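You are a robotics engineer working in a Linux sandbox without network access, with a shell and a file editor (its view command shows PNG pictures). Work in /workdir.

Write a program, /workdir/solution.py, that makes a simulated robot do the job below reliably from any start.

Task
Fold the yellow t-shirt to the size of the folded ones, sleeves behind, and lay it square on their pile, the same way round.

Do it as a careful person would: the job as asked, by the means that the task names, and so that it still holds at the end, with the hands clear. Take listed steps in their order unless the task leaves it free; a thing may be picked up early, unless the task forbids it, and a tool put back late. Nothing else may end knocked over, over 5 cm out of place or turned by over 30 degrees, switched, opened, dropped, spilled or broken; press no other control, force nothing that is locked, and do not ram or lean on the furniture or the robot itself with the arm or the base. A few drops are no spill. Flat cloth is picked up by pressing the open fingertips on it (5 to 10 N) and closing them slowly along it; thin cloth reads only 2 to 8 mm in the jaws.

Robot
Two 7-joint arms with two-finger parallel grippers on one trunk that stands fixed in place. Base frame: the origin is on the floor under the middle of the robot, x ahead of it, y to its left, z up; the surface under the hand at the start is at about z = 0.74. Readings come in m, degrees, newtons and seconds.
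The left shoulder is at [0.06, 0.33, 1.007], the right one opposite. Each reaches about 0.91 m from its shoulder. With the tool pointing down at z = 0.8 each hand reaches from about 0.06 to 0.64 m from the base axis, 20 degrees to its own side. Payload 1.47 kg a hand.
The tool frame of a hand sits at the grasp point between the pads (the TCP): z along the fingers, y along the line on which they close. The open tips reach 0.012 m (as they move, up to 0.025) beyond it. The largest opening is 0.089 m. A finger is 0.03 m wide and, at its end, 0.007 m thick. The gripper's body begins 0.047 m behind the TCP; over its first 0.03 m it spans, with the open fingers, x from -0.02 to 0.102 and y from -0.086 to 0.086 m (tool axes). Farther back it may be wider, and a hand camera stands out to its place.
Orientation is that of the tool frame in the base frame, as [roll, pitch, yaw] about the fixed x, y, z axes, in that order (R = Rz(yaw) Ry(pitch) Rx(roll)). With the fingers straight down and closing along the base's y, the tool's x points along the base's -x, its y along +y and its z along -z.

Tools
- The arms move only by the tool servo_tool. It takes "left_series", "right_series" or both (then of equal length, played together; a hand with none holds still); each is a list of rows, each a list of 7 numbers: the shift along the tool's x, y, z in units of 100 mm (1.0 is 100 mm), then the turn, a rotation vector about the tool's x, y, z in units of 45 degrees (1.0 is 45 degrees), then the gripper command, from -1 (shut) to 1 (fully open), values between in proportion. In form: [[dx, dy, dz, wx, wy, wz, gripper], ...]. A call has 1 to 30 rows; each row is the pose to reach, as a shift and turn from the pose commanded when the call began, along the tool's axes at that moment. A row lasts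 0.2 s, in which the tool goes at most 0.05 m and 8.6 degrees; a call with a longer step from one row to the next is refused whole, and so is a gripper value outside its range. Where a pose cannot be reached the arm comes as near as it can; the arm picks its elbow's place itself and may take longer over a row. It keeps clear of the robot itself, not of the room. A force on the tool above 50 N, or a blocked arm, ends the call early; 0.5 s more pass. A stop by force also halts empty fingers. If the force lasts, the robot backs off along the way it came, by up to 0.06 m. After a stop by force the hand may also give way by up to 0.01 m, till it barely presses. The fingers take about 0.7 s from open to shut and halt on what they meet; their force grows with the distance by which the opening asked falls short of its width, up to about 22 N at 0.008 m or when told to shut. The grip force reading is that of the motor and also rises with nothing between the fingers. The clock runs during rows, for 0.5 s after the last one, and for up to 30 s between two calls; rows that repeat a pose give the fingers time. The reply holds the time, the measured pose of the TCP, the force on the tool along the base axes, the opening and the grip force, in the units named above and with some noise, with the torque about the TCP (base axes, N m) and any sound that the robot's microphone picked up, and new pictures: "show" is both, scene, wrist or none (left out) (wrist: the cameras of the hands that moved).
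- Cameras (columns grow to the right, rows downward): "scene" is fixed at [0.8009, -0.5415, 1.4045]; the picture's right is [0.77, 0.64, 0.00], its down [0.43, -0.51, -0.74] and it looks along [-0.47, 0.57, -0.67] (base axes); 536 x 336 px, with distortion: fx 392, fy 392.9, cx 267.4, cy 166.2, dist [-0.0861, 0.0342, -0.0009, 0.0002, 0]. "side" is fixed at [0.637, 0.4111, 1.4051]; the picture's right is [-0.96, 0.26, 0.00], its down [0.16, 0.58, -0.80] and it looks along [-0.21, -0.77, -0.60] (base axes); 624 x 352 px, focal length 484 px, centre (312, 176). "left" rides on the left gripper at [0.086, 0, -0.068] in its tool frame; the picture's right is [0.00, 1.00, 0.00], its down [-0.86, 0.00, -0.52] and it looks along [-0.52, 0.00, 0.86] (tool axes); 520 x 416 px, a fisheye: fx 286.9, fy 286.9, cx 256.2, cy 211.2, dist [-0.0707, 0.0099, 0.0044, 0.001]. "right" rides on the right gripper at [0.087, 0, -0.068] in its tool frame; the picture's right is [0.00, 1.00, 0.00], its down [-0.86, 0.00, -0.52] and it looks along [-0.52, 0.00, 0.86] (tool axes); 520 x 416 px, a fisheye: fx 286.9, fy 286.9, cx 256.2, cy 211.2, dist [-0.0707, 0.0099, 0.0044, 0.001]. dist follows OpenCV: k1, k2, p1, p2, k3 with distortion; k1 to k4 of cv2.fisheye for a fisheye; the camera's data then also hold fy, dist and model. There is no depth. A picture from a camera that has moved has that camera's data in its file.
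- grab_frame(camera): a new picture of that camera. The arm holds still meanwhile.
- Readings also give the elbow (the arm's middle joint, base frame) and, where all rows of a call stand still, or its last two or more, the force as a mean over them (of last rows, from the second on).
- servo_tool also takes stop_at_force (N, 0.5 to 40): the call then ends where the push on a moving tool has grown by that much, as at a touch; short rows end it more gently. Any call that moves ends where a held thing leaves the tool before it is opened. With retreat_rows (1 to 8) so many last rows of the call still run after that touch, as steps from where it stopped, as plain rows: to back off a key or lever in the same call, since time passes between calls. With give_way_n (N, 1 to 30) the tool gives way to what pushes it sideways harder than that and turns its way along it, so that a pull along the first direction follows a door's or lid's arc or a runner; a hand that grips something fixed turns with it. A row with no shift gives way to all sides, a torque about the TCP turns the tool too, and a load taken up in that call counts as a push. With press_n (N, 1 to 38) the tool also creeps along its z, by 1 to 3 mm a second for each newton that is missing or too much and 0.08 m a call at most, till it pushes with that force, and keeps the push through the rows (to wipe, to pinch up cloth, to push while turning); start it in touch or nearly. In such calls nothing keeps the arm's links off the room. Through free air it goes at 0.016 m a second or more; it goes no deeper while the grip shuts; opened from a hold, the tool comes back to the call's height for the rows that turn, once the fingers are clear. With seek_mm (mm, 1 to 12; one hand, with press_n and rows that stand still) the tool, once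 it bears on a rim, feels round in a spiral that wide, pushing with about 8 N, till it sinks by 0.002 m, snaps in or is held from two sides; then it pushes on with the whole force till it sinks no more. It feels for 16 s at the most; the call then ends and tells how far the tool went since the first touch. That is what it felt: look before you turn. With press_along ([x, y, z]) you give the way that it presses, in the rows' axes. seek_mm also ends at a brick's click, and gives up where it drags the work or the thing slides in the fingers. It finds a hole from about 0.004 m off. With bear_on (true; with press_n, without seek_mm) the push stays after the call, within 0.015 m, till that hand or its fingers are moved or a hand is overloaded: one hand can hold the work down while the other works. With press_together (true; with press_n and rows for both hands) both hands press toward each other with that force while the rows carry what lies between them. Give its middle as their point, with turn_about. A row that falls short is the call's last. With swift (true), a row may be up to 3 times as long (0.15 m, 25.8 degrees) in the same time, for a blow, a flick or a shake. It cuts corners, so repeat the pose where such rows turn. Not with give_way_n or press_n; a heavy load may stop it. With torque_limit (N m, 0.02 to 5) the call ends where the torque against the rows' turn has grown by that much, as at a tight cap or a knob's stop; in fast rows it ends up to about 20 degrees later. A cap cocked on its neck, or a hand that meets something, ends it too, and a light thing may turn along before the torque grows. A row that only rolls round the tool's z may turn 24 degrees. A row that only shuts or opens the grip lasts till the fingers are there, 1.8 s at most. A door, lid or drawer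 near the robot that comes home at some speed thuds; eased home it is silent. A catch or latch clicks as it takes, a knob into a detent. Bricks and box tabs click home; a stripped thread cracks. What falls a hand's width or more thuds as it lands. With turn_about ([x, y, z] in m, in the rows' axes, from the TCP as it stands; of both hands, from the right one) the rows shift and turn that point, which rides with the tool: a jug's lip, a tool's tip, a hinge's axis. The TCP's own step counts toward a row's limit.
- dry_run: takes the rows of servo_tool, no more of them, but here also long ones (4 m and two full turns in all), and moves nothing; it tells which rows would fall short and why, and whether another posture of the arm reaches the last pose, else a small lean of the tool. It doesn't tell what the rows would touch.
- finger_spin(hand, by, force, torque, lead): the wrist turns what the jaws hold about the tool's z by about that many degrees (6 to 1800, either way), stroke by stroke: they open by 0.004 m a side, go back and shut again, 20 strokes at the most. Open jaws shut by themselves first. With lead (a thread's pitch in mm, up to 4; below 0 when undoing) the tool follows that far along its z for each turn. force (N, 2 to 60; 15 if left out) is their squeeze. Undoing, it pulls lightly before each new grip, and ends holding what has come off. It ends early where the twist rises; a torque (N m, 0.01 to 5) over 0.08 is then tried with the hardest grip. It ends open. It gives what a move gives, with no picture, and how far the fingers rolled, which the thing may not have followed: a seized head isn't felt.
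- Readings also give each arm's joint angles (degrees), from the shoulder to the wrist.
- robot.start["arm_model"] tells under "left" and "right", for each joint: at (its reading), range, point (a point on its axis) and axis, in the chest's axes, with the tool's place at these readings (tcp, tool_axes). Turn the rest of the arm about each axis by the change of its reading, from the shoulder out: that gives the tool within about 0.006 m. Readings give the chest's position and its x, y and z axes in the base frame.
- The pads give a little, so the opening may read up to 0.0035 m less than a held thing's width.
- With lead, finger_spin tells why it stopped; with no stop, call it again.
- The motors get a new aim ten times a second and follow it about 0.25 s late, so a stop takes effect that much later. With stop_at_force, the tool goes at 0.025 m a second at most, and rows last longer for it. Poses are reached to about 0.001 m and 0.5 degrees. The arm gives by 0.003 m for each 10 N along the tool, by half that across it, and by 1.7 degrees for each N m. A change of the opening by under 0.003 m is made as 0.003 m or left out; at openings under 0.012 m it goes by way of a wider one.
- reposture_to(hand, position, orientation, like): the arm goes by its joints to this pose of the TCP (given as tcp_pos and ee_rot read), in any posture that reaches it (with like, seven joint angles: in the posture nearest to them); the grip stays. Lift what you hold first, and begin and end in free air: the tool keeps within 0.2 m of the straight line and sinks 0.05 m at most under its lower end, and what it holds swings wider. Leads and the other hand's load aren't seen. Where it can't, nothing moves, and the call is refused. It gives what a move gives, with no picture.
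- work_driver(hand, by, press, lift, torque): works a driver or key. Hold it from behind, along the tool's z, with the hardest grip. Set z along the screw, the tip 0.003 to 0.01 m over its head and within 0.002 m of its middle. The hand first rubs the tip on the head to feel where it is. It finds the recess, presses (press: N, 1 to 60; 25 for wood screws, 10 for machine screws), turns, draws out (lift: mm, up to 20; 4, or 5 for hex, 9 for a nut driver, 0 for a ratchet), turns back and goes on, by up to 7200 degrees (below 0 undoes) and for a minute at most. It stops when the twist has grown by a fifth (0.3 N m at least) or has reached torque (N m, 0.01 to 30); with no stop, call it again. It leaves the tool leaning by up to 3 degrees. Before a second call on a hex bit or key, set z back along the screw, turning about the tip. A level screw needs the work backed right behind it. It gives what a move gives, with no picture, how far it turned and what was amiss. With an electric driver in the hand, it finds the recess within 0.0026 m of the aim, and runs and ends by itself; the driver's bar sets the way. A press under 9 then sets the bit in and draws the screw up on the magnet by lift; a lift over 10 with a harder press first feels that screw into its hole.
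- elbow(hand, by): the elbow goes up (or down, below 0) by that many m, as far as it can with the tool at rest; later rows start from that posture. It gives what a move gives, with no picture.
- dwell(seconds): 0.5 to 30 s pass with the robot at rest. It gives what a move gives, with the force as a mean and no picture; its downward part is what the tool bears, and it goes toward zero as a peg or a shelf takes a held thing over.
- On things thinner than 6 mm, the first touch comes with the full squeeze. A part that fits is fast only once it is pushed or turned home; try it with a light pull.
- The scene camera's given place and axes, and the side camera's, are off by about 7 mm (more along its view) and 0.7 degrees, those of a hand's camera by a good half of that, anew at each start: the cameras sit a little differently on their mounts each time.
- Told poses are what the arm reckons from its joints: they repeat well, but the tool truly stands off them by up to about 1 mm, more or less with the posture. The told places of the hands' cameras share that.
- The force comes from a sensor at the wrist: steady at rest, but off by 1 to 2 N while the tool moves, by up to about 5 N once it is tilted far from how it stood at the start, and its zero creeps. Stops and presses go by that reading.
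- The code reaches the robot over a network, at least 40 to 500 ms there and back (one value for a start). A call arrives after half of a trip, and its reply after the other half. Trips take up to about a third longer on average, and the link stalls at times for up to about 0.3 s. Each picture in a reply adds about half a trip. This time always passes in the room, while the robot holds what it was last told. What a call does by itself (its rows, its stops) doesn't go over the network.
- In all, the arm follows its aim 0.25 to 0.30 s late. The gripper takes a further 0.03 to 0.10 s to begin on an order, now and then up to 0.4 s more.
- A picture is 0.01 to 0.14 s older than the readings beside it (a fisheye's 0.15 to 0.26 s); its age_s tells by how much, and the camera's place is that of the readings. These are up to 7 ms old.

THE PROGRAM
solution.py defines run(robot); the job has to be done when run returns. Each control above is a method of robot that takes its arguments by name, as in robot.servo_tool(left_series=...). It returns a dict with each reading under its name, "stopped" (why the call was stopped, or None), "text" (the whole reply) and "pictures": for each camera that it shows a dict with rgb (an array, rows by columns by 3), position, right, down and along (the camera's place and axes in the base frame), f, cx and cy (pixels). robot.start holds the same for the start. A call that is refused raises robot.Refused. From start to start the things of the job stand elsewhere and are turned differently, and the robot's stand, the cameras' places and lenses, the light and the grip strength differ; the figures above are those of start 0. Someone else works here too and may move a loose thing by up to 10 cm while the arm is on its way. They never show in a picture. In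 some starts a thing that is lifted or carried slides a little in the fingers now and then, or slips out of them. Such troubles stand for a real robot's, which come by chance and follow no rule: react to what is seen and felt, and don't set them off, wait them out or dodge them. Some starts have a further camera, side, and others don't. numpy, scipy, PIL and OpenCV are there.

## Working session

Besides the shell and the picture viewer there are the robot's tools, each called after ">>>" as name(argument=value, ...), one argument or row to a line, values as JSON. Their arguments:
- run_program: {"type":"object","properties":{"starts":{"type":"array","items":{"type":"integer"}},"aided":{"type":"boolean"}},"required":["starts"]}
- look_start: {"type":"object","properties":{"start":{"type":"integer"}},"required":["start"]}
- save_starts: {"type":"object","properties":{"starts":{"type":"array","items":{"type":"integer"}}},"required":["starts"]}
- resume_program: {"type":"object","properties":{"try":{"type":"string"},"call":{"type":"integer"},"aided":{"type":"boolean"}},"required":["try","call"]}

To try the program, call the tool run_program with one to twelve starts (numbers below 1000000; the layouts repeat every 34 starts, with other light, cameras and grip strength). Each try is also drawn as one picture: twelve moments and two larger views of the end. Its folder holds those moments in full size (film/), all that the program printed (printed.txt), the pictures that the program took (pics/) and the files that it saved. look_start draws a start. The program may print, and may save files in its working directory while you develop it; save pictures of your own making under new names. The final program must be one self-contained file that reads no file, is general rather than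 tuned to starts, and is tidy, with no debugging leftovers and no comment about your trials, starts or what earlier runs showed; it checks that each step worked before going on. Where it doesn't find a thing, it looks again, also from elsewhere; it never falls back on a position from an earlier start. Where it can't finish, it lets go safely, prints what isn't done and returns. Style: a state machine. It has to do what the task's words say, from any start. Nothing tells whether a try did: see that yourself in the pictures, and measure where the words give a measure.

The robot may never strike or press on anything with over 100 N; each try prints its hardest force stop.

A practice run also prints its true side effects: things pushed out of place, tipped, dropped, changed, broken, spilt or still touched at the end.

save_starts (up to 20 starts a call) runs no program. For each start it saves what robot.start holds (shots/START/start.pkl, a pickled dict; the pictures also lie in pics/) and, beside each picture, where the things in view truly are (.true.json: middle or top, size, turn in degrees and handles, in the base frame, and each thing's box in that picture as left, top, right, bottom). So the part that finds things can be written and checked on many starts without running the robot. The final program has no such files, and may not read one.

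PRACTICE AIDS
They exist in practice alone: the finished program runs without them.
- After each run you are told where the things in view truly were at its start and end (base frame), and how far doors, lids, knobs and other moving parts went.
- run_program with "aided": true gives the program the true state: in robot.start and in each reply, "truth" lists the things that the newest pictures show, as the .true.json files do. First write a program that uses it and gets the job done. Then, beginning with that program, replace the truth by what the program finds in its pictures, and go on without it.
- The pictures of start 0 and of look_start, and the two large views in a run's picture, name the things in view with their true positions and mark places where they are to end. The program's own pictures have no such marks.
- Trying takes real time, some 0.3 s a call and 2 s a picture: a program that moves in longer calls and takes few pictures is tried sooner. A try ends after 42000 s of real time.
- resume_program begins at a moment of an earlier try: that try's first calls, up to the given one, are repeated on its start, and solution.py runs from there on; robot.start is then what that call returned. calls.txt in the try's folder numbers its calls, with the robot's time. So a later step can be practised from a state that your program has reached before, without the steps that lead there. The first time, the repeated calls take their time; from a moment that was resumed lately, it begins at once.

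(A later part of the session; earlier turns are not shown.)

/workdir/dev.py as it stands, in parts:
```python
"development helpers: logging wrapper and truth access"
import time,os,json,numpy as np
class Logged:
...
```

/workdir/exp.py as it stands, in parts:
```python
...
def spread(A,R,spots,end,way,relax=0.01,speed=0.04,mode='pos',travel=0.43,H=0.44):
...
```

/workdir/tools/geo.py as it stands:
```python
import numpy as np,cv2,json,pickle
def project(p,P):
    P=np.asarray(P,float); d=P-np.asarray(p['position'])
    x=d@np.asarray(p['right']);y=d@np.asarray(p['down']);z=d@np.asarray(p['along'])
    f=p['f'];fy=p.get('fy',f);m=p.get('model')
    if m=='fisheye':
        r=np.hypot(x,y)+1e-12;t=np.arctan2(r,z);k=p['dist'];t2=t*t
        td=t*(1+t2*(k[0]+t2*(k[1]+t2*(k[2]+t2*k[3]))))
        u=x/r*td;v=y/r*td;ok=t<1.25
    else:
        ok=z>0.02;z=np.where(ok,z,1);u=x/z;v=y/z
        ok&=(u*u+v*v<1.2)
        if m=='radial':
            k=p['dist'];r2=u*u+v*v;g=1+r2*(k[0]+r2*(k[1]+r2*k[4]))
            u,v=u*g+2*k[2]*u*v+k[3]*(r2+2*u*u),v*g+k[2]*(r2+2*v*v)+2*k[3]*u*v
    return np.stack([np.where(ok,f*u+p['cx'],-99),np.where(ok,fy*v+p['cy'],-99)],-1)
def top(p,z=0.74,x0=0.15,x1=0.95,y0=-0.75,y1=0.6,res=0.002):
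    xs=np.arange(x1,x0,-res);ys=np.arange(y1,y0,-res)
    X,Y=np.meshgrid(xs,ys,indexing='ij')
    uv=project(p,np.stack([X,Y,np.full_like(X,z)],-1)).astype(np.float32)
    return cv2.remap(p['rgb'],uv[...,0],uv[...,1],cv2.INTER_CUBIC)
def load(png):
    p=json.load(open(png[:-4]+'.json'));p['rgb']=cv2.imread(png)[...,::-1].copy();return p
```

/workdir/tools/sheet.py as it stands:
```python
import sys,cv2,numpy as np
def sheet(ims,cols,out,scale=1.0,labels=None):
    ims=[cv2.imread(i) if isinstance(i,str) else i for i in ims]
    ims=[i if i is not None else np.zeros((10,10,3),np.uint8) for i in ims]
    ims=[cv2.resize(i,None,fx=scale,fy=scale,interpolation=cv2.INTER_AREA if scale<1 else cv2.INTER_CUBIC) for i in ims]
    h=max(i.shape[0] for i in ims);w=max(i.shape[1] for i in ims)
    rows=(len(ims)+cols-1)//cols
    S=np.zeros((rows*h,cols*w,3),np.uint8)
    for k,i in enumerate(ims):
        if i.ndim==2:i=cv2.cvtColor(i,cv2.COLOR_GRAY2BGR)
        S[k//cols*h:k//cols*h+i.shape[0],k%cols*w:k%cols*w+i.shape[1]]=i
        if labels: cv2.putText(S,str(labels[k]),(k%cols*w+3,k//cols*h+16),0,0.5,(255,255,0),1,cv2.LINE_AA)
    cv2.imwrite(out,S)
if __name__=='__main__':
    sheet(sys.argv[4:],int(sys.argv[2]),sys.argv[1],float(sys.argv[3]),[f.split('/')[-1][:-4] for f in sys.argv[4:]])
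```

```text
truly, at the end (base frame, m): yellow t-shirt middle [0.582, -0.063, 0.748], its own corners (two of the hem, then the upper outer ends) [[0.393, -0.214, 0.747], [0.402, 0.1, 0.747], [0.638, 0.109, 0.743], [0.652, -0.267, 0.75]], the middle of its top edge [0.556, -0.068, 0.742], 64% lying open; caddy stopper middle [0.43, -0.56, 0.75], turned -90.0 degrees; porcelain jug middle [0.326, -0.637, 0.774], turned -130.0 degrees; folded teal t-shirt middle [0.405, 0.321, 0.792], turned -96.0 degrees
d in row 3 (left hand): the force on the tool changed by as much as was asked; the commanded pose now lies on the row's line, as far along as the tool got
taut 0.285
#10 [23.9|641] l(0.651,0.056,0.783) w4.6 F(0.1,-0.2,-0.1) r(0.649,-0.217,0.780) w4.6 F(-0.5,0.1,-0.2)
#11 [27.1|698] l(0.651,0.077,0.901) w39.5 F(0.1,0.1,-0.1) r(0.649,-0.237,0.899) w39.1 F(0.0,-0.3,-0.1)
#12 [29.7|704] l(0.333,0.361,1.121) w88.9 F(0.0,0.2,0.1) r(0.401,-0.083,1.147) w88.9 F(-0.4,-0.2,-0.1)
#13 pic right
#14 [32.7|713] l(0.401,-0.078,0.997) w88.9 F(0.1,0.2,-0.1) r(0.330,-0.398,1.121) w88.9 F(0.0,0.0,-0.1)
#15 pic left
{'name': 'yellow t-shirt', 'centre': [0.538, -0.052, 0.752], 'corners': [[0.658, 0.089, 0.741], [0.333, 0.026, 0.749], [0.384, -0.227, 0.751], [0.664, -0.226, 0.764]], 'top_z': 0.792, 'own_corners': [[0.385, -0.227, 0.742], [0.333, 0.026, 0.749], [0.522, 0.067, 0.741], [0.656, -0.197, 0.742]], 'lies_open': 0.61, 'neck': [0.645, 0.041, 0.742]}
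plan 0.0 {'left': ([0.53, 0.058], 134, 90), 'right': ([0.652, -0.186], -251, -270)}
#17 [35.9|722] l(0.531,0.057,0.864) w50.2 F(0.2,0.2,-0.2) r(0.652,-0.188,0.864) w49.8 F(-0.1,0.0,0.1)
#18 [37.8|748] l(0.531,0.057,0.767) w50.5 F(-1.5,1.3,7.4) r(0.653,-0.185,0.766) w50.2 F(-0.4,-0.2,3.9)
#19 [43.7|1024] l(0.531,0.056,0.769) w8.0 F(-0.1,-0.1,6.4) r(0.654,-0.185,0.766) w6.1 F(-1.7,0.0,6.7)
#20 [48.3|1231] l(0.220,0.045,1.182) w7.6 F(0.1,0.1,-0.2) r(0.220,-0.205,1.177) w6.1 F(-0.4,-0.3,-0.4)
#21 [51.9|1338] l(0.220,0.103,1.181) w7.6 F(0.3,-1.4,-0.3) r(0.220,-0.263,1.178) w6.1 F(-0.1,1.2,-0.5) stopped in row 4 (left hand): the force on the tool changed by as much as was asked; the commanded pose now lies on the row's line, as far along as the tool got
taut 0.366
#22 [57.3|1458] l(0.648,0.100,0.780) w7.6 F(0.1,-0.1,0.0) r(0.648,-0.255,0.779) w6.1 F(-0.3,0.0,-0.2)
#23 [59.6|1489] l(0.648,0.120,0.899) w39.5 F(0.0,0.1,-0.7) r(0.648,-0.276,0.899) w39.9 F(-0.4,-0.1,-0.4)
#24 [62.3|1495] l(0.331,0.360,1.119) w88.9 F(0.2,0.2,0.0) r(0.403,-0.081,1.147) w88.9 F(0.1,-0.2,0.0)
#25 pic right
#26 [65.2|1503] l(0.403,-0.077,0.997) w88.9 F(0.1,0.0,-0.1) r(0.330,-0.398,1.120) w88.9 F(-0.3,-0.2,-0.1)
#27 pic left
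{'name': 'yellow t-shirt', 'centre': [0.582, -0.063, 0.748], 'corners': [[0.652, 0.142, 0.765], [0.402, 0.1, 0.747], [0.393, -0.214, 0.747], [0.683, -0.29, 0.751]], 'top_z': 0.774, 'own_corners': [[0.393, -0.214, 0.747], [0.402, 0.1, 0.747], [0.638, 0.109, 0.743], [0.652, -0.267, 0.75]], 'lies_open': 0.64, 'neck': [0.556, -0.068, 0.742]}

start 15: the program ran to its end; ended at 48 s after 31 calls; force stops 0; side effects: none; picture: runs/005_start15/film.png
truly, at the start (base frame, m): yellow t-shirt middle [0.474, -0.03, 0.766], its own corners (two of the hem, then the upper outer ends) [[0.487, -0.043, 0.741], [0.48, 0.023, 0.741], [0.475, 0.065, 0.745], [0.504, -0.124, 0.741]], the middle of its top edge [0.521, 0.075, 0.741], 24% lying open; folded teal t-shirt middle [0.508, 0.335, 0.792], turned -60.0 degrees; folded cream t-shirt middle [0.506, 0.33, 0.771], turned -59.0 degrees; folded blue t-shirt middle [0.515, 0.328, 0.75], turned -62.0 degrees
truly, at the end (base frame, m): yellow t-shirt middle [0.398, 0.18, 0.759], its own corners (two of the hem, then the upper outer ends) [[0.217, 0.175, 0.741], [0.488, 0.207, 0.741], [0.638, 0.207, 0.753], [0.232, 0.161, 0.752]], the middle of its top edge [0.42, 0.092, 0.742], 31% lying open; caddy stopper middle [0.43, -0.56, 0.75], turned -90.0 degrees; porcelain jug middle [0.326, -0.637, 0.774], turned -130.0 degrees; folded teal t-shirt middle [0.508, 0.335, 0.792], turned -60.0 degrees; folded cream t-shirt middle [0.506, 0.33, 0.771], turned -59.0 degrees
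 m and 17.0 degrees; another posture of the arm reaches the last pose)
#18 dry: left hand would fall short: row 2, 8, 9 (row 2: the arm would meet the other arm; short by 0.005 m and 3.0 degrees; another posture of the arm reaches the last pose)
plan 3.6 {'left': ([0.589, 0.053], 40, 0), 'right': ([0.285, -0.189], -144, -180)}
#20 [29.9|602] l(0.588,0.052,0.866) w49.6 F(0.4,0.2,-0.2) r(0.285,-0.191,0.862) w49.9 F(0.0,-0.2,0.4)
#21 [31.5|624] l(0.589,0.053,0.765) w49.9 F(-0.3,-0.3,4.2) r(0.285,-0.188,0.766) w50.5 F(-1.3,-0.1,5.6)
#22 [32.8|666] l(0.589,0.052,0.768) w3.5 F(0.1,-0.1,4.5) r(0.286,-0.188,0.768) w8.1 F(-1.8,1.7,9.1)
#23 [37.6|820] l(0.646,0.209,1.178) w3.5 F(-0.4,-0.8,-0.3) r(0.275,0.188,1.161) w7.2 F(0.2,-0.2,-0.4) right hand out of reach, approached as far as the arm can: row 15 (row 15: the arm would meet the other arm; short by 0.03 m and 2.0 degrees)
#24 [38.9|863] l(0.657,0.210,1.179) w3.5 F(-0.7,0.3,0.0) r(0.264,0.190,1.163) w7.2 F(0.2,-0.2,-0.4) stops so far: 1 stopped in row 2 (left hand): the arm was blocked (arm near the other arm); the commanded pose is now the measured one
taut 0.394
#25 [40.6|912] l(0.642,0.210,1.181) w3.5 F(-0.1,0.2,-0.4) r(0.264,0.190,1.163) w7.2 F(0.1,0.0,-0.2) right hand out of reach, approached as far as the arm can: row 1 (row 1: the arm would meet the other arm; short by 0.03 m and 2.0 degrees) stops so far: 1
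#26 [42.0|957] l(0.644,0.210,1.182) w39.7 F(0.1,0.1,-0.3) r(0.262,0.190,1.164) w40.0 F(-0.1,0.0,0.2) left hand out of reach, approached as far as the arm can: row 2 (row 2: the arm would meet the other arm; short by 0.026 m and 0.0 degrees) right hand out of reach, approached as far as the arm can: row 2 (row 2: the arm would meet the other arm; short by 0.026 m and 0.0 degrees) stops so far: 1
#27 [44.3|975] l(0.392,0.331,1.133) w88.7 F(0.3,0.2,-0.1) r(0.374,0.013,1.151) w88.7 F(-0.2,-0.1,0.1) stops so far: 1
#28 [45.3|977] l(0.329,0.360,1.120) w88.7 F(0.3,-0.1,-0.5) r(0.402,-0.030,1.147) w88.7 F(0.3,-0.3,-0.2) stops so far: 1
#29 pic right
#30 [47.7|984] l(0.399,-0.030,0.997) w88.7 F(-0.5,0.5,0.3) r(0.329,-0.400,1.121) w88.7 F(-0.2,0.0,0.2) stops so far: 1
#31 pic left
{'name': 'yellow t-shirt', 'centre': [0.398, 0.18, 0.759], 'corners': [[0.248, 0.228, 0.747], [0.218, 0.157, 0.744], [0.604, 0.16, 0.746], [0.641, 0.221, 0.747]], 'top_z': 0.797, 'own_corners': [[0.217, 0.175, 0.741], [0.488, 0.207, 0.741], [0.638, 0.207, 0.753], [0.232, 0.161, 0.752]], 'lies_open': 0.31, 'neck': [0.42, 0.092, 0.742]}

start 20: the program ran to its end; ended at 2 s after 7 calls; force stops 0; side effects: none; picture: runs/005_start20/film.png
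truly, at the start (base frame, m): yellow t-shirt middle [0.504, -0.101, 0.766], its own corners (two of the hem, then the upper outer ends) [[0.519, -0.113, 0.741], [0.502, -0.048, 0.741], [0.49, -0.007, 0.745], [0.548, -0.19, 0.741]], the middle of its top edge [0.534, 0.01, 0.741], 24% lying open; folded teal t-shirt middle [0.428, 0.285, 0.792], turned -77.0 degrees; folded cream t-shirt middle [0.428, 0.289, 0.771], turned -76.0 degrees; folded blue t-shirt middle [0.436, 0.286, 0.75], turned -79.0 degrees; caddy stopper middle [0.43, -0.66, 0.75], turned -90.0 degrees
truly, at the end (base frame, m): yellow t-shirt middle [0.504, -0.101, 0.766], its own corners (two of the hem, then the upper outer ends) [[0.519, -0.113, 0.741], [0.502, -0.048, 0.741], [0.49, -0.007, 0.745], [0.548, -0.19, 0.741]], the middle of its top edge [0.534, 0.01, 0.741], 24% lying open; folded teal t-shirt middle [0.428, 0.285, 0.792], turned -77.0 degrees; folded cream t-shirt middle [0.428, 0.289, 0.771], turned -76.0 degrees; folded blue t-shirt middle [0.436, 0.286, 0.75], turned -79.0 degrees
(0.22, -0.14, 'N', 180, 90, 0.03, 0.04, 'pos')
#1 [1.7|5] l(0.438,0.158,1.094) w88.7 F(-0.3,0.4,-0.2) r(0.460,-0.278,1.074) w88.7 F(-0.2,0.2,0.4) right hand out of reach, approached as far as the arm can: row 4 (row 4: joint 7 at its end (1 is at the shoulder); short by 0.029 m and 20.0 degrees)
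#2 pic right
#3 dry: right hand would fall short: row 1, 2 (row 1: joint 7 at its end (1 is at the shoulder); short by 0.124 m and 91.0 degrees; another posture of the arm reaches the last pose)
#4 dry: right hand would fall short: row 1, 2, 3, 4, 5, 6, 7 (row 1: joint 7 at its end (1 is at the shoulder); short by 0.246 m and 6.0 degrees; another posture of the arm reaches the last pose)
#5 dry: left hand would fall short: row 3, 4, 5, 6, 7, 8, 9 (row 3: joint 7 at its end (1 is at the shoulder); short by 0.003 m and 11.0 degrees; another posture of the arm reaches the last pose)
right hand would fall short: row 1, 2, 3 (row 1: joint 7 at its end (1 is at the shoulder); short by 0.083 m and 61.0 degrees; another posture
#6 dry: left hand would fall short: row 3, 4, 5, 6, 7, 8, 9 (row 3: joint 7 at its end (1 is at the shoulder); short by 0.003 m and 11.0 degrees; another posture of the arm reaches the last pose)
right hand would fall short: row 1, 2, 3, 4, 5, 6, 7, 8, 9 (row 1: joint 7 at its end (1 is at the shoulder); short by 0.08 m and 2.0 degrees;
#7 dry: left hand would fall short: row 6, 7, 8 (row 6: the arm is stretched; short by 0.083 m and 4.0 degrees; no clear posture reaches the last pose from here)
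right hand would fall short: row 1, 2, 3, 4, 5, 6, 7, 8 (row 1: joint 7 at its end (1 is at the shoulder); short by 0.179 m and 16.0 degrees; another posture of the arm reaches
NO PLAN
{'name': 'yellow t-shirt', 'centre': [0.504, -0.101, 0.766], 'corners': [[0.406, -0.038, 0.745], [0.423, -0.161, 0.771], [0.575, -0.215, 0.747], [0.565, -0.005, 0.748]], 'top_z': 0.813, 'own_corners': [[0.519, -0.113, 0.741], [0.502, -0.048, 0.741], [0.49, -0.007, 0.745], [0.548, -0.19, 0.741]], 'lies_open': 0.24, 'neck': [0.534, 0.01, 0.741]}

start 17: the program ran to its end; ended at 49 s after 27 calls; force stops 0; side effects: none; picture: runs/005_start17/film.png
truly, at the start (base frame, m): yellow t-shirt middle [0.479, 0.076, 0.766], its own corners (two of the hem, then the upper outer ends) [[0.497, 0.068, 0.741], [0.466, 0.127, 0.741], [0.445, 0.164, 0.745], [0.542, -0.001, 0.741]], the middle of its top edge [0.484, 0.19, 0.741], 24% lying open; folded teal t-shirt middle [0.518, 0.372, 0.792], turned -88.0 degrees; folded cream t-shirt middle [0.519, 0.374, 0.771], turned -86.0 degrees; folded blue t-shirt middle [0.525, 0.367, 0.75], turned -89.0 degrees; caddy stopper middle [0.43, -0.46, 0.75], turned -90.0 degrees; bamboo tongs middle [0.53, -0.51, 0.748], turned -102.0 degrees
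truly, at the end (base frame, m): yellow t-shirt middle [0.364, -0.053, 0.75], its own corners (two of the hem, then the upper outer ends) [[0.519, -0.216, 0.75], [0.587, 0.067, 0.742], [0.257, 0.176, 0.741], [0.257, -0.194, 0.752]], the middle of its top edge [0.249, -0.054, 0.742], 67% lying open; porcelain jug middle [0.326, -0.537, 0.774], turned -130.0 degrees; caddy stopper middle [0.43, -0.46, 0.75], turned -90.0 degrees; small tea cup middle [0.435, -0.54, 0.758], turned -90.0 degrees; small tea caddy middle [0.32, -0.625, 0.77], turned -90.0 degrees; bamboo tongs middle [0.53, -0.51, 0.748], turned -102.0 degrees; small tea cup middle [0.42, -0.625, 0.758], turned -90.0 degrees; folded teal t-shirt middle [0.518, 0.372, 0.792], turned -88.0 degrees
(0.3,1.4,-0.4) stopped in row 6 (left hand): the force on the tool changed by as much as was asked; the commanded pose now lies on the row's line, as far along as the tool got
taut 0.388
#10 [20.4|576] l(0.650,0.169,0.780) w4.8 F(0.1,0.1,0.2) r(0.649,-0.168,0.779) w4.4 F(-0.3,-0.1,-0.1)
#11 [22.6|626] l(0.650,0.188,0.901) w40.0 F(-0.1,-0.1,0.5) r(0.649,-0.189,0.900) w39.6 F(0.2,0.1,0.0)
#12 [25.1|632] l(0.333,0.363,1.119) w88.9 F(0.0,0.1,0.1) r(0.404,-0.001,1.146) w88.9 F(0.6,-0.1,-0.1)
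#13 pic right
#14 [26.8|637] l(0.402,-0.001,0.999) w88.9 F(0.7,0.0,0.2) r(0.330,-0.401,1.122) w88.9 F(0.5,0.0,-0.2)
#15 pic left
{'name': 'yellow t-shirt', 'centre': [0.56, 0.001, 0.75], 'corners': [[0.656, 0.195, 0.754], [0.344, 0.08, 0.744], [0.427, -0.138, 0.742], [0.671, -0.15, 0.767]], 'top_z': 0.783, 'own_corners': [[0.51, 0.1, 0.755], [0.661, 0.189, 0.747], [0.344, 0.069, 0.743], [0.653, -0.148, 0.752]], 'lies_open': 0.56, 'neck': [0.48, -0.155, 0.744]}
plan 0.0 {'left': ([0.353, 0.061], 140, 90), 'right': ([0.642, -0.142], -208, -270)}
#17 [29.5|646] l(0.353,0.061,0.863) w49.9 F(-0.1,-0.1,-0.1) r(0.643,-0.143,0.862) w49.9 F(0.9,-0.8,1.3)
#18 [31.1|672] l(0.354,0.062,0.765) w50.4 F(-0.4,0.3,4.4) r(0.643,-0.139,0.766) w51.3 F(0.1,1.2,7.1)
#19 [32.6|732] l(0.355,0.062,0.767) w3.5 F(-0.3,0.1,4.9) r(0.643,-0.140,0.770) w9.2 F(-0.2,2.3,11.3)
#20 [36.9|929] l(0.697,0.168,1.182) w3.5 F(0.2,-0.5,-0.1) r(0.696,-0.167,1.179) w7.7 F(1.0,0.2,-0.3)
#21 [39.1|1025] l(0.698,0.195,1.181) w3.5 F(0.4,-2.2,0.0) r(0.698,-0.196,1.180) w7.7 F(1.2,2.0,-0.2) stopped in row 3 (right hand): the force on the tool changed by as much as was asked; the commanded pose now lies on the row's line, as far along as the tool got
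taut 0.392
#22 [43.2|1189] l(0.269,0.171,0.780) w3.5 F(0.4,0.0,0.2) r(0.270,-0.173,0.780) w7.7 F(0.5,-0.1,0.0)
#23 [45.5|1245] l(0.269,0.191,0.901) w39.6 F(0.3,0.1,0.3) r(0.269,-0.194,0.901) w39.6 F(0.4,0.1,-0.3)
#24 [47.3|1257] l(0.331,0.359,1.120) w88.9 F(0.0,0.2,0.3) r(0.400,0.000,1.148) w88.9 F(0.5,-0.1,-0.2)
#25 pic right
#26 [48.9|1262] l(0.400,0.000,0.998) w88.9 F(0.4,0.0,0.1) r(0.330,-0.399,1.119) w88.9 F(0.7,-0.5,-0.6)
#27 pic left
{'name': 'yellow t-shirt', 'centre': [0.364, -0.053, 0.75], 'corners': [[0.259, 0.184, 0.742], [0.236, -0.218, 0.744], [0.519, -0.216, 0.75], [0.587, 0.067, 0.742]], 'top_z': 0.783, 'own_corners': [[0.519, -0.216, 0.75], [0.587, 0.067, 0.742], [0.257, 0.176, 0.741], [0.257, -0.194, 0.752]], 'lies_open': 0.67, 'neck': [0.249, -0.054, 0.742]}

start 21: the program ran to its end; ended at 58 s after 27 calls; force stops 0; side effects: none; picture: runs/005_start21/film.png
truly, at the start (base frame, m): yellow t-shirt middle [0.497, 0.112, 0.766], its own corners (two of the hem, then the upper outer ends) [[0.515, 0.106, 0.741], [0.479, 0.163, 0.741], [0.456, 0.198, 0.745], [0.565, 0.041, 0.741]], the middle of its top edge [0.493, 0.227, 0.741], 24% lying open; folded teal t-shirt middle [0.472, 0.423, 0.792], turned -112.0 degrees; folded cream t-shirt middle [0.469, 0.424, 0.771], turned -111.0 degrees; folded blue t-shirt middle [0.472, 0.419, 0.75], turned -113.0 degrees
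truly, at the end (base frame, m): yellow t-shirt middle [0.46, -0.125, 0.751], its own corners (two of the hem, then the upper outer ends) [[0.321, 0.013, 0.743], [0.608, -0.02, 0.747], [0.636, -0.19, 0.762], [0.29, -0.204, 0.76]], the middle of its top edge [0.488, -0.102, 0.768], 49% lying open; porcelain jug middle [0.326, -0.537, 0.774], turned -130.0 degrees; caddy stopper middle [0.43, -0.46, 0.75], turned -90.0 degrees; small tea cup middle [0.435, -0.54, 0.758], turned -90.0 degrees; small tea caddy middle [0.32, -0.625, 0.77], turned -90.0 degrees; bamboo tongs middle [0.53, -0.51, 0.748], turned -102.0 degrees; small tea cup middle [0.42, -0.625, 0.758], turned -90.0 degrees
.7,-0.4) stopped in row 3 (left hand): the force on the tool changed by as much as was asked; the commanded pose now lies on the row's line, as far along as the tool got
taut 0.287
#10 [21.2|571] l(0.272,0.120,0.778) w4.4 F(0.2,0.2,0.4) r(0.271,-0.120,0.779) w4.0 F(0.2,0.2,0.8)
#11 [23.0|615] l(0.272,0.141,0.898) w39.2 F(-0.1,0.1,-0.1) r(0.270,-0.139,0.900) w40.0 F(-0.2,0.3,0.1)
#12 [25.4|621] l(0.331,0.358,1.121) w88.8 F(-0.2,0.1,0.0) r(0.402,-0.000,1.147) w88.8 F(-0.1,0.2,0.1)
#13 pic right
#14 [27.1|626] l(0.401,-0.000,0.996) w88.8 F(-0.4,0.5,0.1) r(0.329,-0.400,1.119) w88.8 F(-0.4,-0.1,0.2)
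#15 pic left
{'name': 'yellow t-shirt', 'centre': [0.358, 0.034, 0.751], 'corners': [[0.277, 0.168, 0.75], [0.244, -0.122, 0.749], [0.52, -0.141, 0.75], [0.579, 0.126, 0.742]], 'top_z': 0.786, 'own_corners': [[0.514, -0.137, 0.742], [0.567, 0.098, 0.743], [0.357, 0.179, 0.759], [0.282, -0.101, 0.751]], 'lies_open': 0.59, 'neck': [0.302, 0.121, 0.754]}
plan 0.0 {'left': ([0.354, 0.167], 255, 180), 'right': ([0.285, -0.089], -105, -180)}
#17 [29.1|634] l(0.354,0.168,0.863) w50.0 F(-0.5,0.1,0.2) r(0.284,-0.090,0.863) w49.6 F(0.0,0.0,0.1)
#18 [30.7|657] l(0.355,0.167,0.767) w50.4 F(-1.0,1.5,7.3) r(0.286,-0.089,0.766) w50.4 F(-1.6,-1.2,8.4)
#19 [36.3|885] l(0.356,0.166,0.769) w5.2 F(-0.8,-0.2,6.9) r(0.286,-0.088,0.769) w7.6 F(-0.3,0.0,5.9)
#20 [40.5|1048] l(0.583,0.238,1.184) w2.8 F(-0.3,0.0,-0.3) r(0.336,0.240,1.184) w6.8 F(0.3,-0.2,0.0)
#21 [44.0|1160] l(0.632,0.239,1.182) w2.8 F(-2.3,0.5,-0.2) r(0.288,0.239,1.183) w6.8 F(2.1,0.0,-0.1) stopped in row 4 (right hand): the force on the tool changed by as much as was asked; the commanded pose now lies on the row's line, as far along as the tool got
taut 0.344
#22 [50.9|1329] l(0.610,-0.189,0.780) w2.8 F(0.3,0.4,1.0) r(0.312,-0.189,0.780) w6.8 F(0.0,0.3,0.3)
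#23 [53.1|1356] l(0.630,-0.189,0.900) w40.0 F(0.2,0.4,0.5) r(0.293,-0.189,0.901) w40.0 F(-0.2,0.0,0.1)
#24 [55.8|1362] l(0.330,0.359,1.121) w88.8 F(-0.1,0.3,0.1) r(0.402,-0.000,1.146) w88.8 F(-0.3,0.4,0.0)
#25 pic right
#26 [58.1|1368] l(0.402,0.001,0.997) w88.8 F(0.0,0.5,0.3) r(0.332,-0.398,1.121) w88.8 F(-0.4,-0.1,0.2)
#27 pic left
{'name': 'yellow t-shirt', 'centre': [0.46, -0.125, 0.751], 'corners': [[0.618, -0.022, 0.748], [0.321, 0.014, 0.753], [0.272, -0.207, 0.75], [0.641, -0.195, 0.749]], 'top_z': 0.812, 'own_corners': [[0.321, 0.013, 0.743], [0.608, -0.02, 0.747], [0.636, -0.19, 0.762], [0.29, -0.204, 0.76]], 'lies_open': 0.49, 'neck': [0.488, -0.102, 0.768]}

start 3: the program ran to its end; ended at 63 s after 27 calls; force stops 0; side effects: wash tee is still touched; picture: runs/005_start3/film.png
truly, at the start (base frame, m): yellow t-shirt middle [0.558, -0.082, 0.766], its own corners (two of the hem, then the upper outer ends) [[0.577, -0.086, 0.741], [0.536, -0.034, 0.741], [0.509, -0.001, 0.745], [0.633, -0.146, 0.741]], the middle of its top edge [0.543, 0.032, 0.741], 24% lying open; folded teal t-shirt middle [0.565, 0.345, 0.792], turned -113.0 degrees; folded cream t-shirt middle [0.562, 0.347, 0.771], turned -112.0 degrees; caddy stopper middle [0.43, -0.56, 0.75], turned -90.0 degrees; folded blue t-shirt middle [0.565, 0.341, 0.75], turned -114.0 degrees
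truly, at the end (base frame, m): yellow t-shirt middle [0.361, -0.12, 0.748], its own corners (two of the hem, then the upper outer ends) [[0.378, 0.122, 0.742], [0.603, -0.057, 0.752], [0.467, -0.364, 0.748], [0.156, -0.057, 0.744]], the middle of its top edge [0.315, -0.195, 0.742], 74% lying open; caddy stopper middle [0.43, -0.56, 0.75], turned -90.0 degrees; porcelain jug middle [0.326, -0.637, 0.774], turned -130.0 degrees
 stopped in row 6 (right hand): the force on the tool changed by as much as was asked; the commanded pose now lies on the row's line, as far along as the tool got
taut 0.395
#10 [24.8|702] l(0.270,0.109,0.781) w4.6 F(0.3,-0.8,0.3) r(0.270,-0.270,0.780) w4.2 F(0.3,1.0,-0.4)
#11 [27.3|771] l(0.269,0.129,0.901) w39.5 F(0.3,0.3,-0.1) r(0.269,-0.289,0.900) w39.9 F(-0.4,0.0,0.1)
#12 [30.1|778] l(0.332,0.360,1.120) w88.9 F(0.3,0.2,-0.1) r(0.402,-0.080,1.146) w88.9 F(0.0,0.2,0.0)
#13 pic right
#14 [33.3|788] l(0.401,-0.080,0.996) w88.9 F(0.0,0.0,0.0) r(0.332,-0.398,1.119) w88.9 F(0.0,-0.1,0.1)
#15 pic left
{'name': 'yellow t-shirt', 'centre': [0.364, -0.074, 0.748], 'corners': [[0.593, 0.022, 0.745], [0.247, 0.113, 0.749], [0.258, -0.28, 0.756], [0.524, -0.195, 0.746]], 'top_z': 0.782, 'own_corners': [[0.384, 0.008, 0.742], [0.33, 0.139, 0.75], [0.593, 0.011, 0.747], [0.273, -0.25, 0.749]], 'lies_open': 0.63, 'neck': [0.47, -0.214, 0.746]}
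plan 0.7 {'left': ([0.283, -0.243], 216, 135), 'right': ([0.584, 0.003], -139, -225)}
#17 [37.3|801] l(0.283,-0.243,0.864) w50.2 F(-0.1,-0.1,0.4) r(0.583,-0.000,0.862) w50.2 F(-0.1,0.0,-0.1)
#18 [39.2|826] l(0.283,-0.243,0.765) w50.5 F(-0.4,0.8,6.2) r(0.585,0.003,0.765) w50.2 F(0.1,0.0,3.3)
#19 [40.8|884] l(0.283,-0.244,0.768) w5.7 F(-0.9,1.8,5.9) r(0.585,0.003,0.767) w3.0 F(0.0,0.1,3.3)
#20 [46.2|1087] l(0.497,0.222,1.179) w4.6 F(0.3,0.0,-0.3) r(0.759,-0.039,1.180) w2.7 F(0.0,0.4,0.0)
#21 [48.7|1172] l(0.478,0.241,1.179) w4.6 F(1.3,-1.4,-0.7) r(0.778,-0.059,1.179) w2.7 F(-1.3,0.9,-0.2) stopped in row 3 (right hand): the force on the tool changed by as much as was asked; the commanded pose now lies on the row's line, as far along as the tool got
taut 0.425
#22 [53.5|1316] l(0.180,-0.071,0.780) w4.6 F(0.4,0.0,0.1) r(0.472,-0.357,0.777) w2.7 F(-0.1,0.1,-0.1)
#23 [56.2|1356] l(0.166,-0.056,0.900) w39.5 F(0.2,0.2,-0.1) r(0.486,-0.371,0.897) w39.9 F(0.0,-0.1,0.2)
#24 [59.0|1386] l(0.330,0.358,1.120) w88.9 F(0.1,0.1,-0.1) r(0.403,-0.082,1.149) w88.9 F(0.1,-0.2,0.2)
#25 pic right
#26 [62.1|1416] l(0.401,-0.077,0.997) w88.9 F(-0.2,-0.1,-0.2) r(0.330,-0.400,1.120) w88.9 F(0.0,0.0,0.0)
#27 pic left
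{'name': 'yellow t-shirt', 'centre': [0.361, -0.12, 0.748], 'corners': [[0.378, 0.125, 0.753], [0.14, -0.059, 0.748], [0.477, -0.368, 0.745], [0.603, -0.057, 0.752]], 'top_z': 0.784, 'own_corners': [[0.378, 0.122, 0.742], [0.603, -0.057, 0.752], [0.467, -0.364, 0.748], [0.156, -0.057, 0.744]], 'lies_open': 0.74, 'neck': [0.315, -0.195, 0.742]}

start 22: the program ran to its end; ended at 54 s after 27 calls; force stops 0; side effects: none; picture: runs/005_start22/film.png
truly, at the start (base frame, m): yellow t-shirt middle [0.553, -0.061, 0.766], its own corners (two of the hem, then the upper outer ends) [[0.572, -0.063, 0.741], [0.525, -0.015, 0.741], [0.495, 0.014, 0.745], [0.635, -0.116, 0.741]], the middle of its top edge [0.524, 0.051, 0.741], 24% lying open; folded teal t-shirt middle [0.476, 0.272, 0.792], turned -89.0 degrees; folded cream t-shirt middle [0.477, 0.273, 0.771], turned -88.0 degrees; folded blue t-shirt middle [0.481, 0.266, 0.75], turned -91.0 degrees; caddy stopper middle [0.43, -0.61, 0.75], turned -90.0 degrees; bamboo tongs middle [0.53, -0.66, 0.748], turned -102.0 degrees; leaflet middle [0.739, -0.615, 0.873], turned -90.0 degrees
truly, at the end (base frame, m): yellow t-shirt middle [0.565, -0.199, 0.748], its own corners (two of the hem, then the upper outer ends) [[0.342, -0.154, 0.746], [0.585, 0.026, 0.752], [0.731, -0.136, 0.753], [0.473, -0.382, 0.746]], the middle of its top edge [0.519, -0.188, 0.742], 61% lying open; caddy stopper middle [0.43, -0.61, 0.75], turned -90.0 degrees; folded teal t-shirt middle [0.476, 0.272, 0.792], turned -89.0 degrees
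right hand): the force on the tool changed by as much as was asked; the commanded pose now lies on the row's line, as far along as the tool got
taut 0.275
#10 [20.5|582] l(0.651,0.009,0.781) w4.3 F(-0.6,-0.5,-0.2) r(0.650,-0.249,0.780) w4.0 F(-0.1,0.0,0.1)
#11 [22.6|624] l(0.652,0.029,0.901) w40.3 F(0.0,0.0,0.5) r(0.650,-0.270,0.901) w39.9 F(0.0,-0.1,0.0)
#12 [25.0|630] l(0.331,0.359,1.120) w88.4 F(0.4,-0.1,0.0) r(0.402,-0.122,1.146) w88.8 F(0.0,-0.2,-0.2)
#13 pic right
#14 [28.0|638] l(0.402,-0.119,0.995) w88.4 F(-0.5,0.2,-0.2) r(0.331,-0.399,1.122) w88.8 F(-0.2,0.1,-0.5)
#15 pic left
{'name': 'yellow t-shirt', 'centre': [0.541, -0.096, 0.752], 'corners': [[0.659, 0.042, 0.741], [0.331, -0.048, 0.752], [0.38, -0.249, 0.742], [0.676, -0.263, 0.751]], 'top_z': 0.794, 'own_corners': [[0.407, -0.267, 0.741], [0.349, -0.053, 0.743], [0.511, 0.015, 0.741], [0.659, -0.23, 0.741]], 'lies_open': 0.57, 'neck': [0.646, -0.008, 0.742]}
plan 0.0 {'left': ([0.52, 0.007], 141, 45), 'right': ([0.655, -0.219], -70, -135)}
#17 [31.2|648] l(0.519,0.007,0.863) w49.5 F(-0.3,-0.1,-0.1) r(0.654,-0.222,0.863) w50.2 F(-0.1,0.1,0.0)
#18 [32.7|671] l(0.521,0.007,0.766) w50.2 F(-1.3,0.4,5.3) r(0.655,-0.218,0.765) w50.5 F(-1.0,-0.4,3.8)
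#19 [34.1|726] l(0.522,0.007,0.768) w5.9 F(0.7,0.0,4.7) r(0.656,-0.219,0.767) w5.9 F(-1.0,0.2,4.1)
#20 [38.7|921] l(0.378,0.135,1.181) w5.3 F(-0.4,0.1,-0.3) r(0.204,-0.035,1.179) w5.9 F(0.1,-0.3,-0.2)
#21 [41.8|1065] l(0.416,0.173,1.181) w5.3 F(-1.6,-1.0,-0.1) r(0.166,-0.074,1.179) w5.9 F(1.2,1.2,-0.2) stopped in row 4 (left hand): the force on the tool changed by as much as was asked; the commanded pose now lies on the row's line, as far along as the tool got
taut 0.351
#22 [45.9|1237] l(0.710,-0.136,0.778) w5.3 F(-0.6,0.5,0.7) r(0.475,-0.372,0.780) w5.9 F(0.0,0.5,0.0)
#23 [48.1|1284] l(0.724,-0.122,0.899) w39.9 F(-0.3,0.1,-0.1) r(0.461,-0.387,0.900) w39.9 F(-0.2,-0.2,0.1)
#24 [51.1|1291] l(0.332,0.360,1.121) w88.4 F(-0.2,-0.1,-0.1) r(0.403,-0.121,1.147) w88.4 F(0.0,-0.3,-0.3)
#25 pic right
#26 [53.6|1298] l(0.400,-0.118,0.998) w88.4 F(-0.3,-0.1,-0.2) r(0.330,-0.398,1.121) w88.4 F(-0.2,-0.1,0.1)
#27 pic left
{'name': 'yellow t-shirt', 'centre': [0.565, -0.199, 0.748], 'corners': [[0.588, 0.031, 0.742], [0.342, -0.154, 0.746], [0.458, -0.418, 0.749], [0.769, -0.138, 0.743]], 'top_z': 0.773, 'own_corners': [[0.342, -0.154, 0.746], [0.585, 0.026, 0.752], [0.731, -0.136, 0.753], [0.473, -0.382, 0.746]], 'lies_open': 0.61, 'neck': [0.519, -0.188, 0.742]}

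start 0: the program ran to its end; ended at 57 s after 27 calls; force stops 0; side effects: none; picture: runs/005_start0/film.png
truly, at the start (base frame, m): yellow t-shirt middle [0.635, -0.174, 0.766], its own corners (two of the hem, then the upper outer ends) [[0.653, -0.18, 0.741], [0.618, -0.123, 0.741], [0.596, -0.088, 0.745], [0.703, -0.246, 0.741]], the middle of its top edge [0.633, -0.059, 0.741], 24% lying open; folded teal t-shirt middle [0.679, 0.262, 0.792], turned -59.0 degrees
truly, at the end (base frame, m): yellow t-shirt middle [0.504, -0.203, 0.746], its own corners (two of the hem, then the upper outer ends) [[0.681, -0.363, 0.749], [0.724, -0.081, 0.742], [0.41, 0.037, 0.749], [0.399, -0.353, 0.753]], the middle of its top edge [0.357, -0.201, 0.705], 78% lying open
ight hand): the force on the tool changed by as much as was asked; the commanded pose now lies on the row's line, as far along as the tool got
taut 0.385
#10 [24.1|590] l(0.800,0.026,0.782) w4.8 F(0.1,0.0,-0.2) r(0.800,-0.325,0.781) w4.4 F(-0.1,-0.4,0.2)
#11 [27.0|640] l(0.800,0.046,0.900) w39.9 F(0.2,0.0,-0.1) r(0.800,-0.346,0.901) w39.6 F(0.2,-0.3,-0.1)
#12 [29.0|645] l(0.331,0.361,1.120) w88.7 F(0.0,-0.2,-0.4) r(0.550,-0.151,1.146) w88.7 F(0.3,0.1,-0.7)
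#13 pic right
#14 [31.2|651] l(0.550,-0.150,0.992) w88.7 F(0.2,-0.1,0.4) r(0.330,-0.401,1.121) w88.7 F(-0.4,-0.6,-0.4)
#15 pic left
{'name': 'yellow t-shirt', 'centre': [0.718, -0.15, 0.75], 'corners': [[0.814, 0.038, 0.743], [0.5, -0.066, 0.747], [0.577, -0.286, 0.742], [0.815, -0.329, 0.766]], 'top_z': 0.787, 'own_corners': [[0.674, -0.049, 0.762], [0.819, 0.029, 0.742], [0.499, -0.076, 0.747], [0.804, -0.302, 0.757]], 'lies_open': 0.56, 'neck': [0.63, -0.303, 0.746]}
plan 0.4 {'left': ([0.508, -0.084], 139, 90), 'right': ([0.794, -0.296], -210, -270)}
#17 [34.2|660] l(0.509,-0.083,0.864) w50.0 F(-0.1,-0.4,-0.1) r(0.789,-0.295,0.863) w50.0 F(-0.3,0.1,0.3)
#18 [35.9|686] l(0.509,-0.084,0.765) w50.0 F(0.0,-0.1,3.3) r(0.791,-0.294,0.769) w50.3 F(-0.4,-0.1,5.6)
#19 [37.4|740] l(0.510,-0.084,0.767) w4.1 F(0.6,-0.3,3.1) r(0.791,-0.294,0.772) w8.0 F(-0.7,-0.2,5.2)
#20 [41.7|913] l(0.850,0.016,1.180) w3.6 F(0.4,-0.2,-0.9) r(0.849,-0.319,1.178) w7.7 F(0.3,-0.2,-0.4)
#21 [44.1|1008] l(0.850,0.048,1.181) w3.6 F(0.5,-1.9,-0.6) r(0.849,-0.350,1.179) w7.7 F(-0.4,1.8,0.0) stopped in row 3 (right hand): the force on the tool changed by as much as was asked; the commanded pose now lies on the row's line, as far along as the tool got
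taut 0.397
#22 [48.6|1174] l(0.420,0.036,0.779) w3.2 F(0.4,0.1,-0.3) r(0.421,-0.335,0.779) w7.1 F(-0.5,-0.4,0.3)
#23 [51.0|1226] l(0.420,0.056,0.899) w40.5 F(0.0,-0.4,-0.1) r(0.421,-0.355,0.899) w40.5 F(-0.9,-0.4,-0.3)
#24 [53.5|1235] l(0.331,0.360,1.119) w88.7 F(0.2,-0.8,0.0) r(0.553,-0.151,1.147) w88.4 F(-0.4,0.2,0.2)
#25 pic right
#26 [56.2|1243] l(0.551,-0.148,0.999) w88.7 F(0.2,-0.1,0.0) r(0.332,-0.401,1.119) w88.4 F(-0.1,-0.3,0.0)
#27 pic left
{'name': 'yellow t-shirt', 'centre': [0.504, -0.203, 0.746], 'corners': [[0.412, 0.046, 0.748], [0.391, -0.377, 0.766], [0.681, -0.372, 0.742], [0.728, -0.073, 0.747]], 'top_z': 0.781, 'own_corners': [[0.681, -0.363, 0.749], [0.724, -0.081, 0.742], [0.41, 0.037, 0.749], [0.399, -0.353, 0.753]], 'lies_open': 0.78, 'neck': [0.357, -0.201, 0.705]}

start 24: the program ran to its end; ended at 4 s after 6 calls; force stops 0; side effects: none; picture: runs/005_start24/film.png
truly, at the start (base frame, m): yellow t-shirt middle [0.637, -0.161, 0.766], its own corners (two of the hem, then the upper outer ends) [[0.656, -0.164, 0.741], [0.611, -0.115, 0.741], [0.583, -0.083, 0.745], [0.716, -0.221, 0.741]], the middle of its top edge [0.615, -0.049, 0.741], 24% lying open; folded teal t-shirt middle [0.635, 0.262, 0.792], turned -70.0 degrees; folded cream t-shirt middle [0.634, 0.26, 0.771], turned -69.0 degrees; folded blue t-shirt middle [0.642, 0.258, 0.75], turned -72.0 degrees; caddy stopper middle [0.58, -0.66, 0.75], turned -90.0 degrees
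truly, at the end (base frame, m): yellow t-shirt middle [0.637, -0.161, 0.766], its own corners (two of the hem, then the upper outer ends) [[0.656, -0.164, 0.741], [0.611, -0.115, 0.741], [0.583, -0.083, 0.745], [0.716, -0.221, 0.741]], the middle of its top edge [0.615, -0.049, 0.741], 24% lying open; folded teal t-shirt middle [0.635, 0.262, 0.792], turned -70.0 degrees; folded cream t-shirt middle [0.634, 0.26, 0.771], turned -69.0 degrees; folded blue t-shirt middle [0.642, 0.258, 0.75], turned -72.0 degrees
(0.37, -0.15, 'N', 0, 0, 0.03, 0.04, 'pos')
#1 [1.9|5] l(0.413,0.189,1.033) w88.7 F(0.1,-0.3,-0.3) r(0.513,-0.302,1.059) w88.7 F(-0.3,-0.1,-0.1) right hand out of reach, approached as far as the arm can: row 3 (row 3: joint 7 at its end (1 is at the shoulder); short by 0.009 m and 7.0 degrees)
#2 pic right
#3 dry: left hand would fall short: row 5, 6, 7 (row 5: the arm would meet the other arm; short by 0.049 m and 4.0 degrees; another posture of the arm reaches the last pose)
right hand would fall short: row 1, 2, 3, 4, 5 (row 1: joint 7 at its end (1 is at the shoulder); short by 0.153 m and 81.0 degrees; another posture of the arm reac
#4 dry: left hand would fall short: row 4, 5 (row 4: the arm would meet the other arm; short by 0.044 m and 3.0 degrees; another posture of the arm reaches the last pose)
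right hand would fall short: row 1, 2, 3, 4, 5, 6, 7, 8 (row 1: joint 7 at its end (1 is at the shoulder); short by 0.302 m and 18.0 degrees; another posture of the ar
#5 dry: left hand would fall short: row 6, 7, 8, 9, 10 (row 6: the arm would meet the other arm; short by 0.058 m and 4.0 degrees; another posture of the arm reaches the last pose)
right hand would fall short: row 1, 2, 3, 4, 5, 6 (row 1: joint 7 at its end (1 is at the shoulder); short by 0.101 m and 54.0 degrees; another posture of th
#6 dry: left hand would fall short: row 6, 7, 9, 10 (row 6: the arm would meet the other arm; short by 0.037 m and 3.0 degrees; another posture of the arm reaches the last pose)
right hand would fall short: row 1, 2, 3, 4, 5, 6, 7, 8, 9, 10 (row 1: joint 7 at its end (1 is at the shoulder); short by 0.092 m and 5.0 degrees; another post
NO PLAN
{'name': 'yellow t-shirt', 'centre': [0.637, -0.161, 0.766], 'corners': [[0.649, -0.047, 0.748], [0.521, -0.148, 0.745], [0.591, -0.251, 0.771], [0.752, -0.232, 0.747]], 'top_z': 0.813, 'own_corners': [[0.656, -0.164, 0.741], [0.611, -0.115, 0.741], [0.583, -0.083, 0.745], [0.716, -0.221, 0.741]], 'lies_open': 0.24, 'neck': [0.615, -0.049, 0.741]}
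```

```bash
cd /workdir; ls runs
```

```text
003_start1
004_start1
004_start10
004_start8
005_start0
005_start1
005_start10
005_start14
005_start15
005_start17
005_start20
005_start21
005_start22
005_start24
005_start3
005_start8
```

```bash
cd /workdir
sed -i 's/^import time,os,json,numpy as np/import time,os,json,builtins,numpy as np\ndef print(*a,**k):\n    with open("log.txt","a") as o: builtins.print(*a,file=o)/' dev.py
python3 - <<'E'
import sys;sys.path.insert(0,'tools')
from sheet import sheet
from geo import *
import glob
ims=[];lab=[]
for n in (1,3,17,0,10,14,21,22):
    fs=sorted(glob.glob(f'runs/005_start{n}/pics/*_right.png'))
    looks=[f for f in fs if json.load(open(f[:-4]+'.json'))['along'][2]<-0.97 and json.load(open(f[:-4]+'.json'))['position'][2]>1.2 and abs(json.load(open(f[:-4]+'.json'))['position'][2]-1.24)<0.01]
    for f in looks[-2:]:
        p=load(f);c=p['position']
        ims.append(top(p,0.745,c[0]-0.33,c[0]+0.27,c[1]-0.33,c[1]+0.33,0.0015)[...,::-1].copy());lab.append(f'{n} {f[-13:-10]}')
sheet(ims,4,'v/a.png',1,lab)
E
```

```text
(no output)
```

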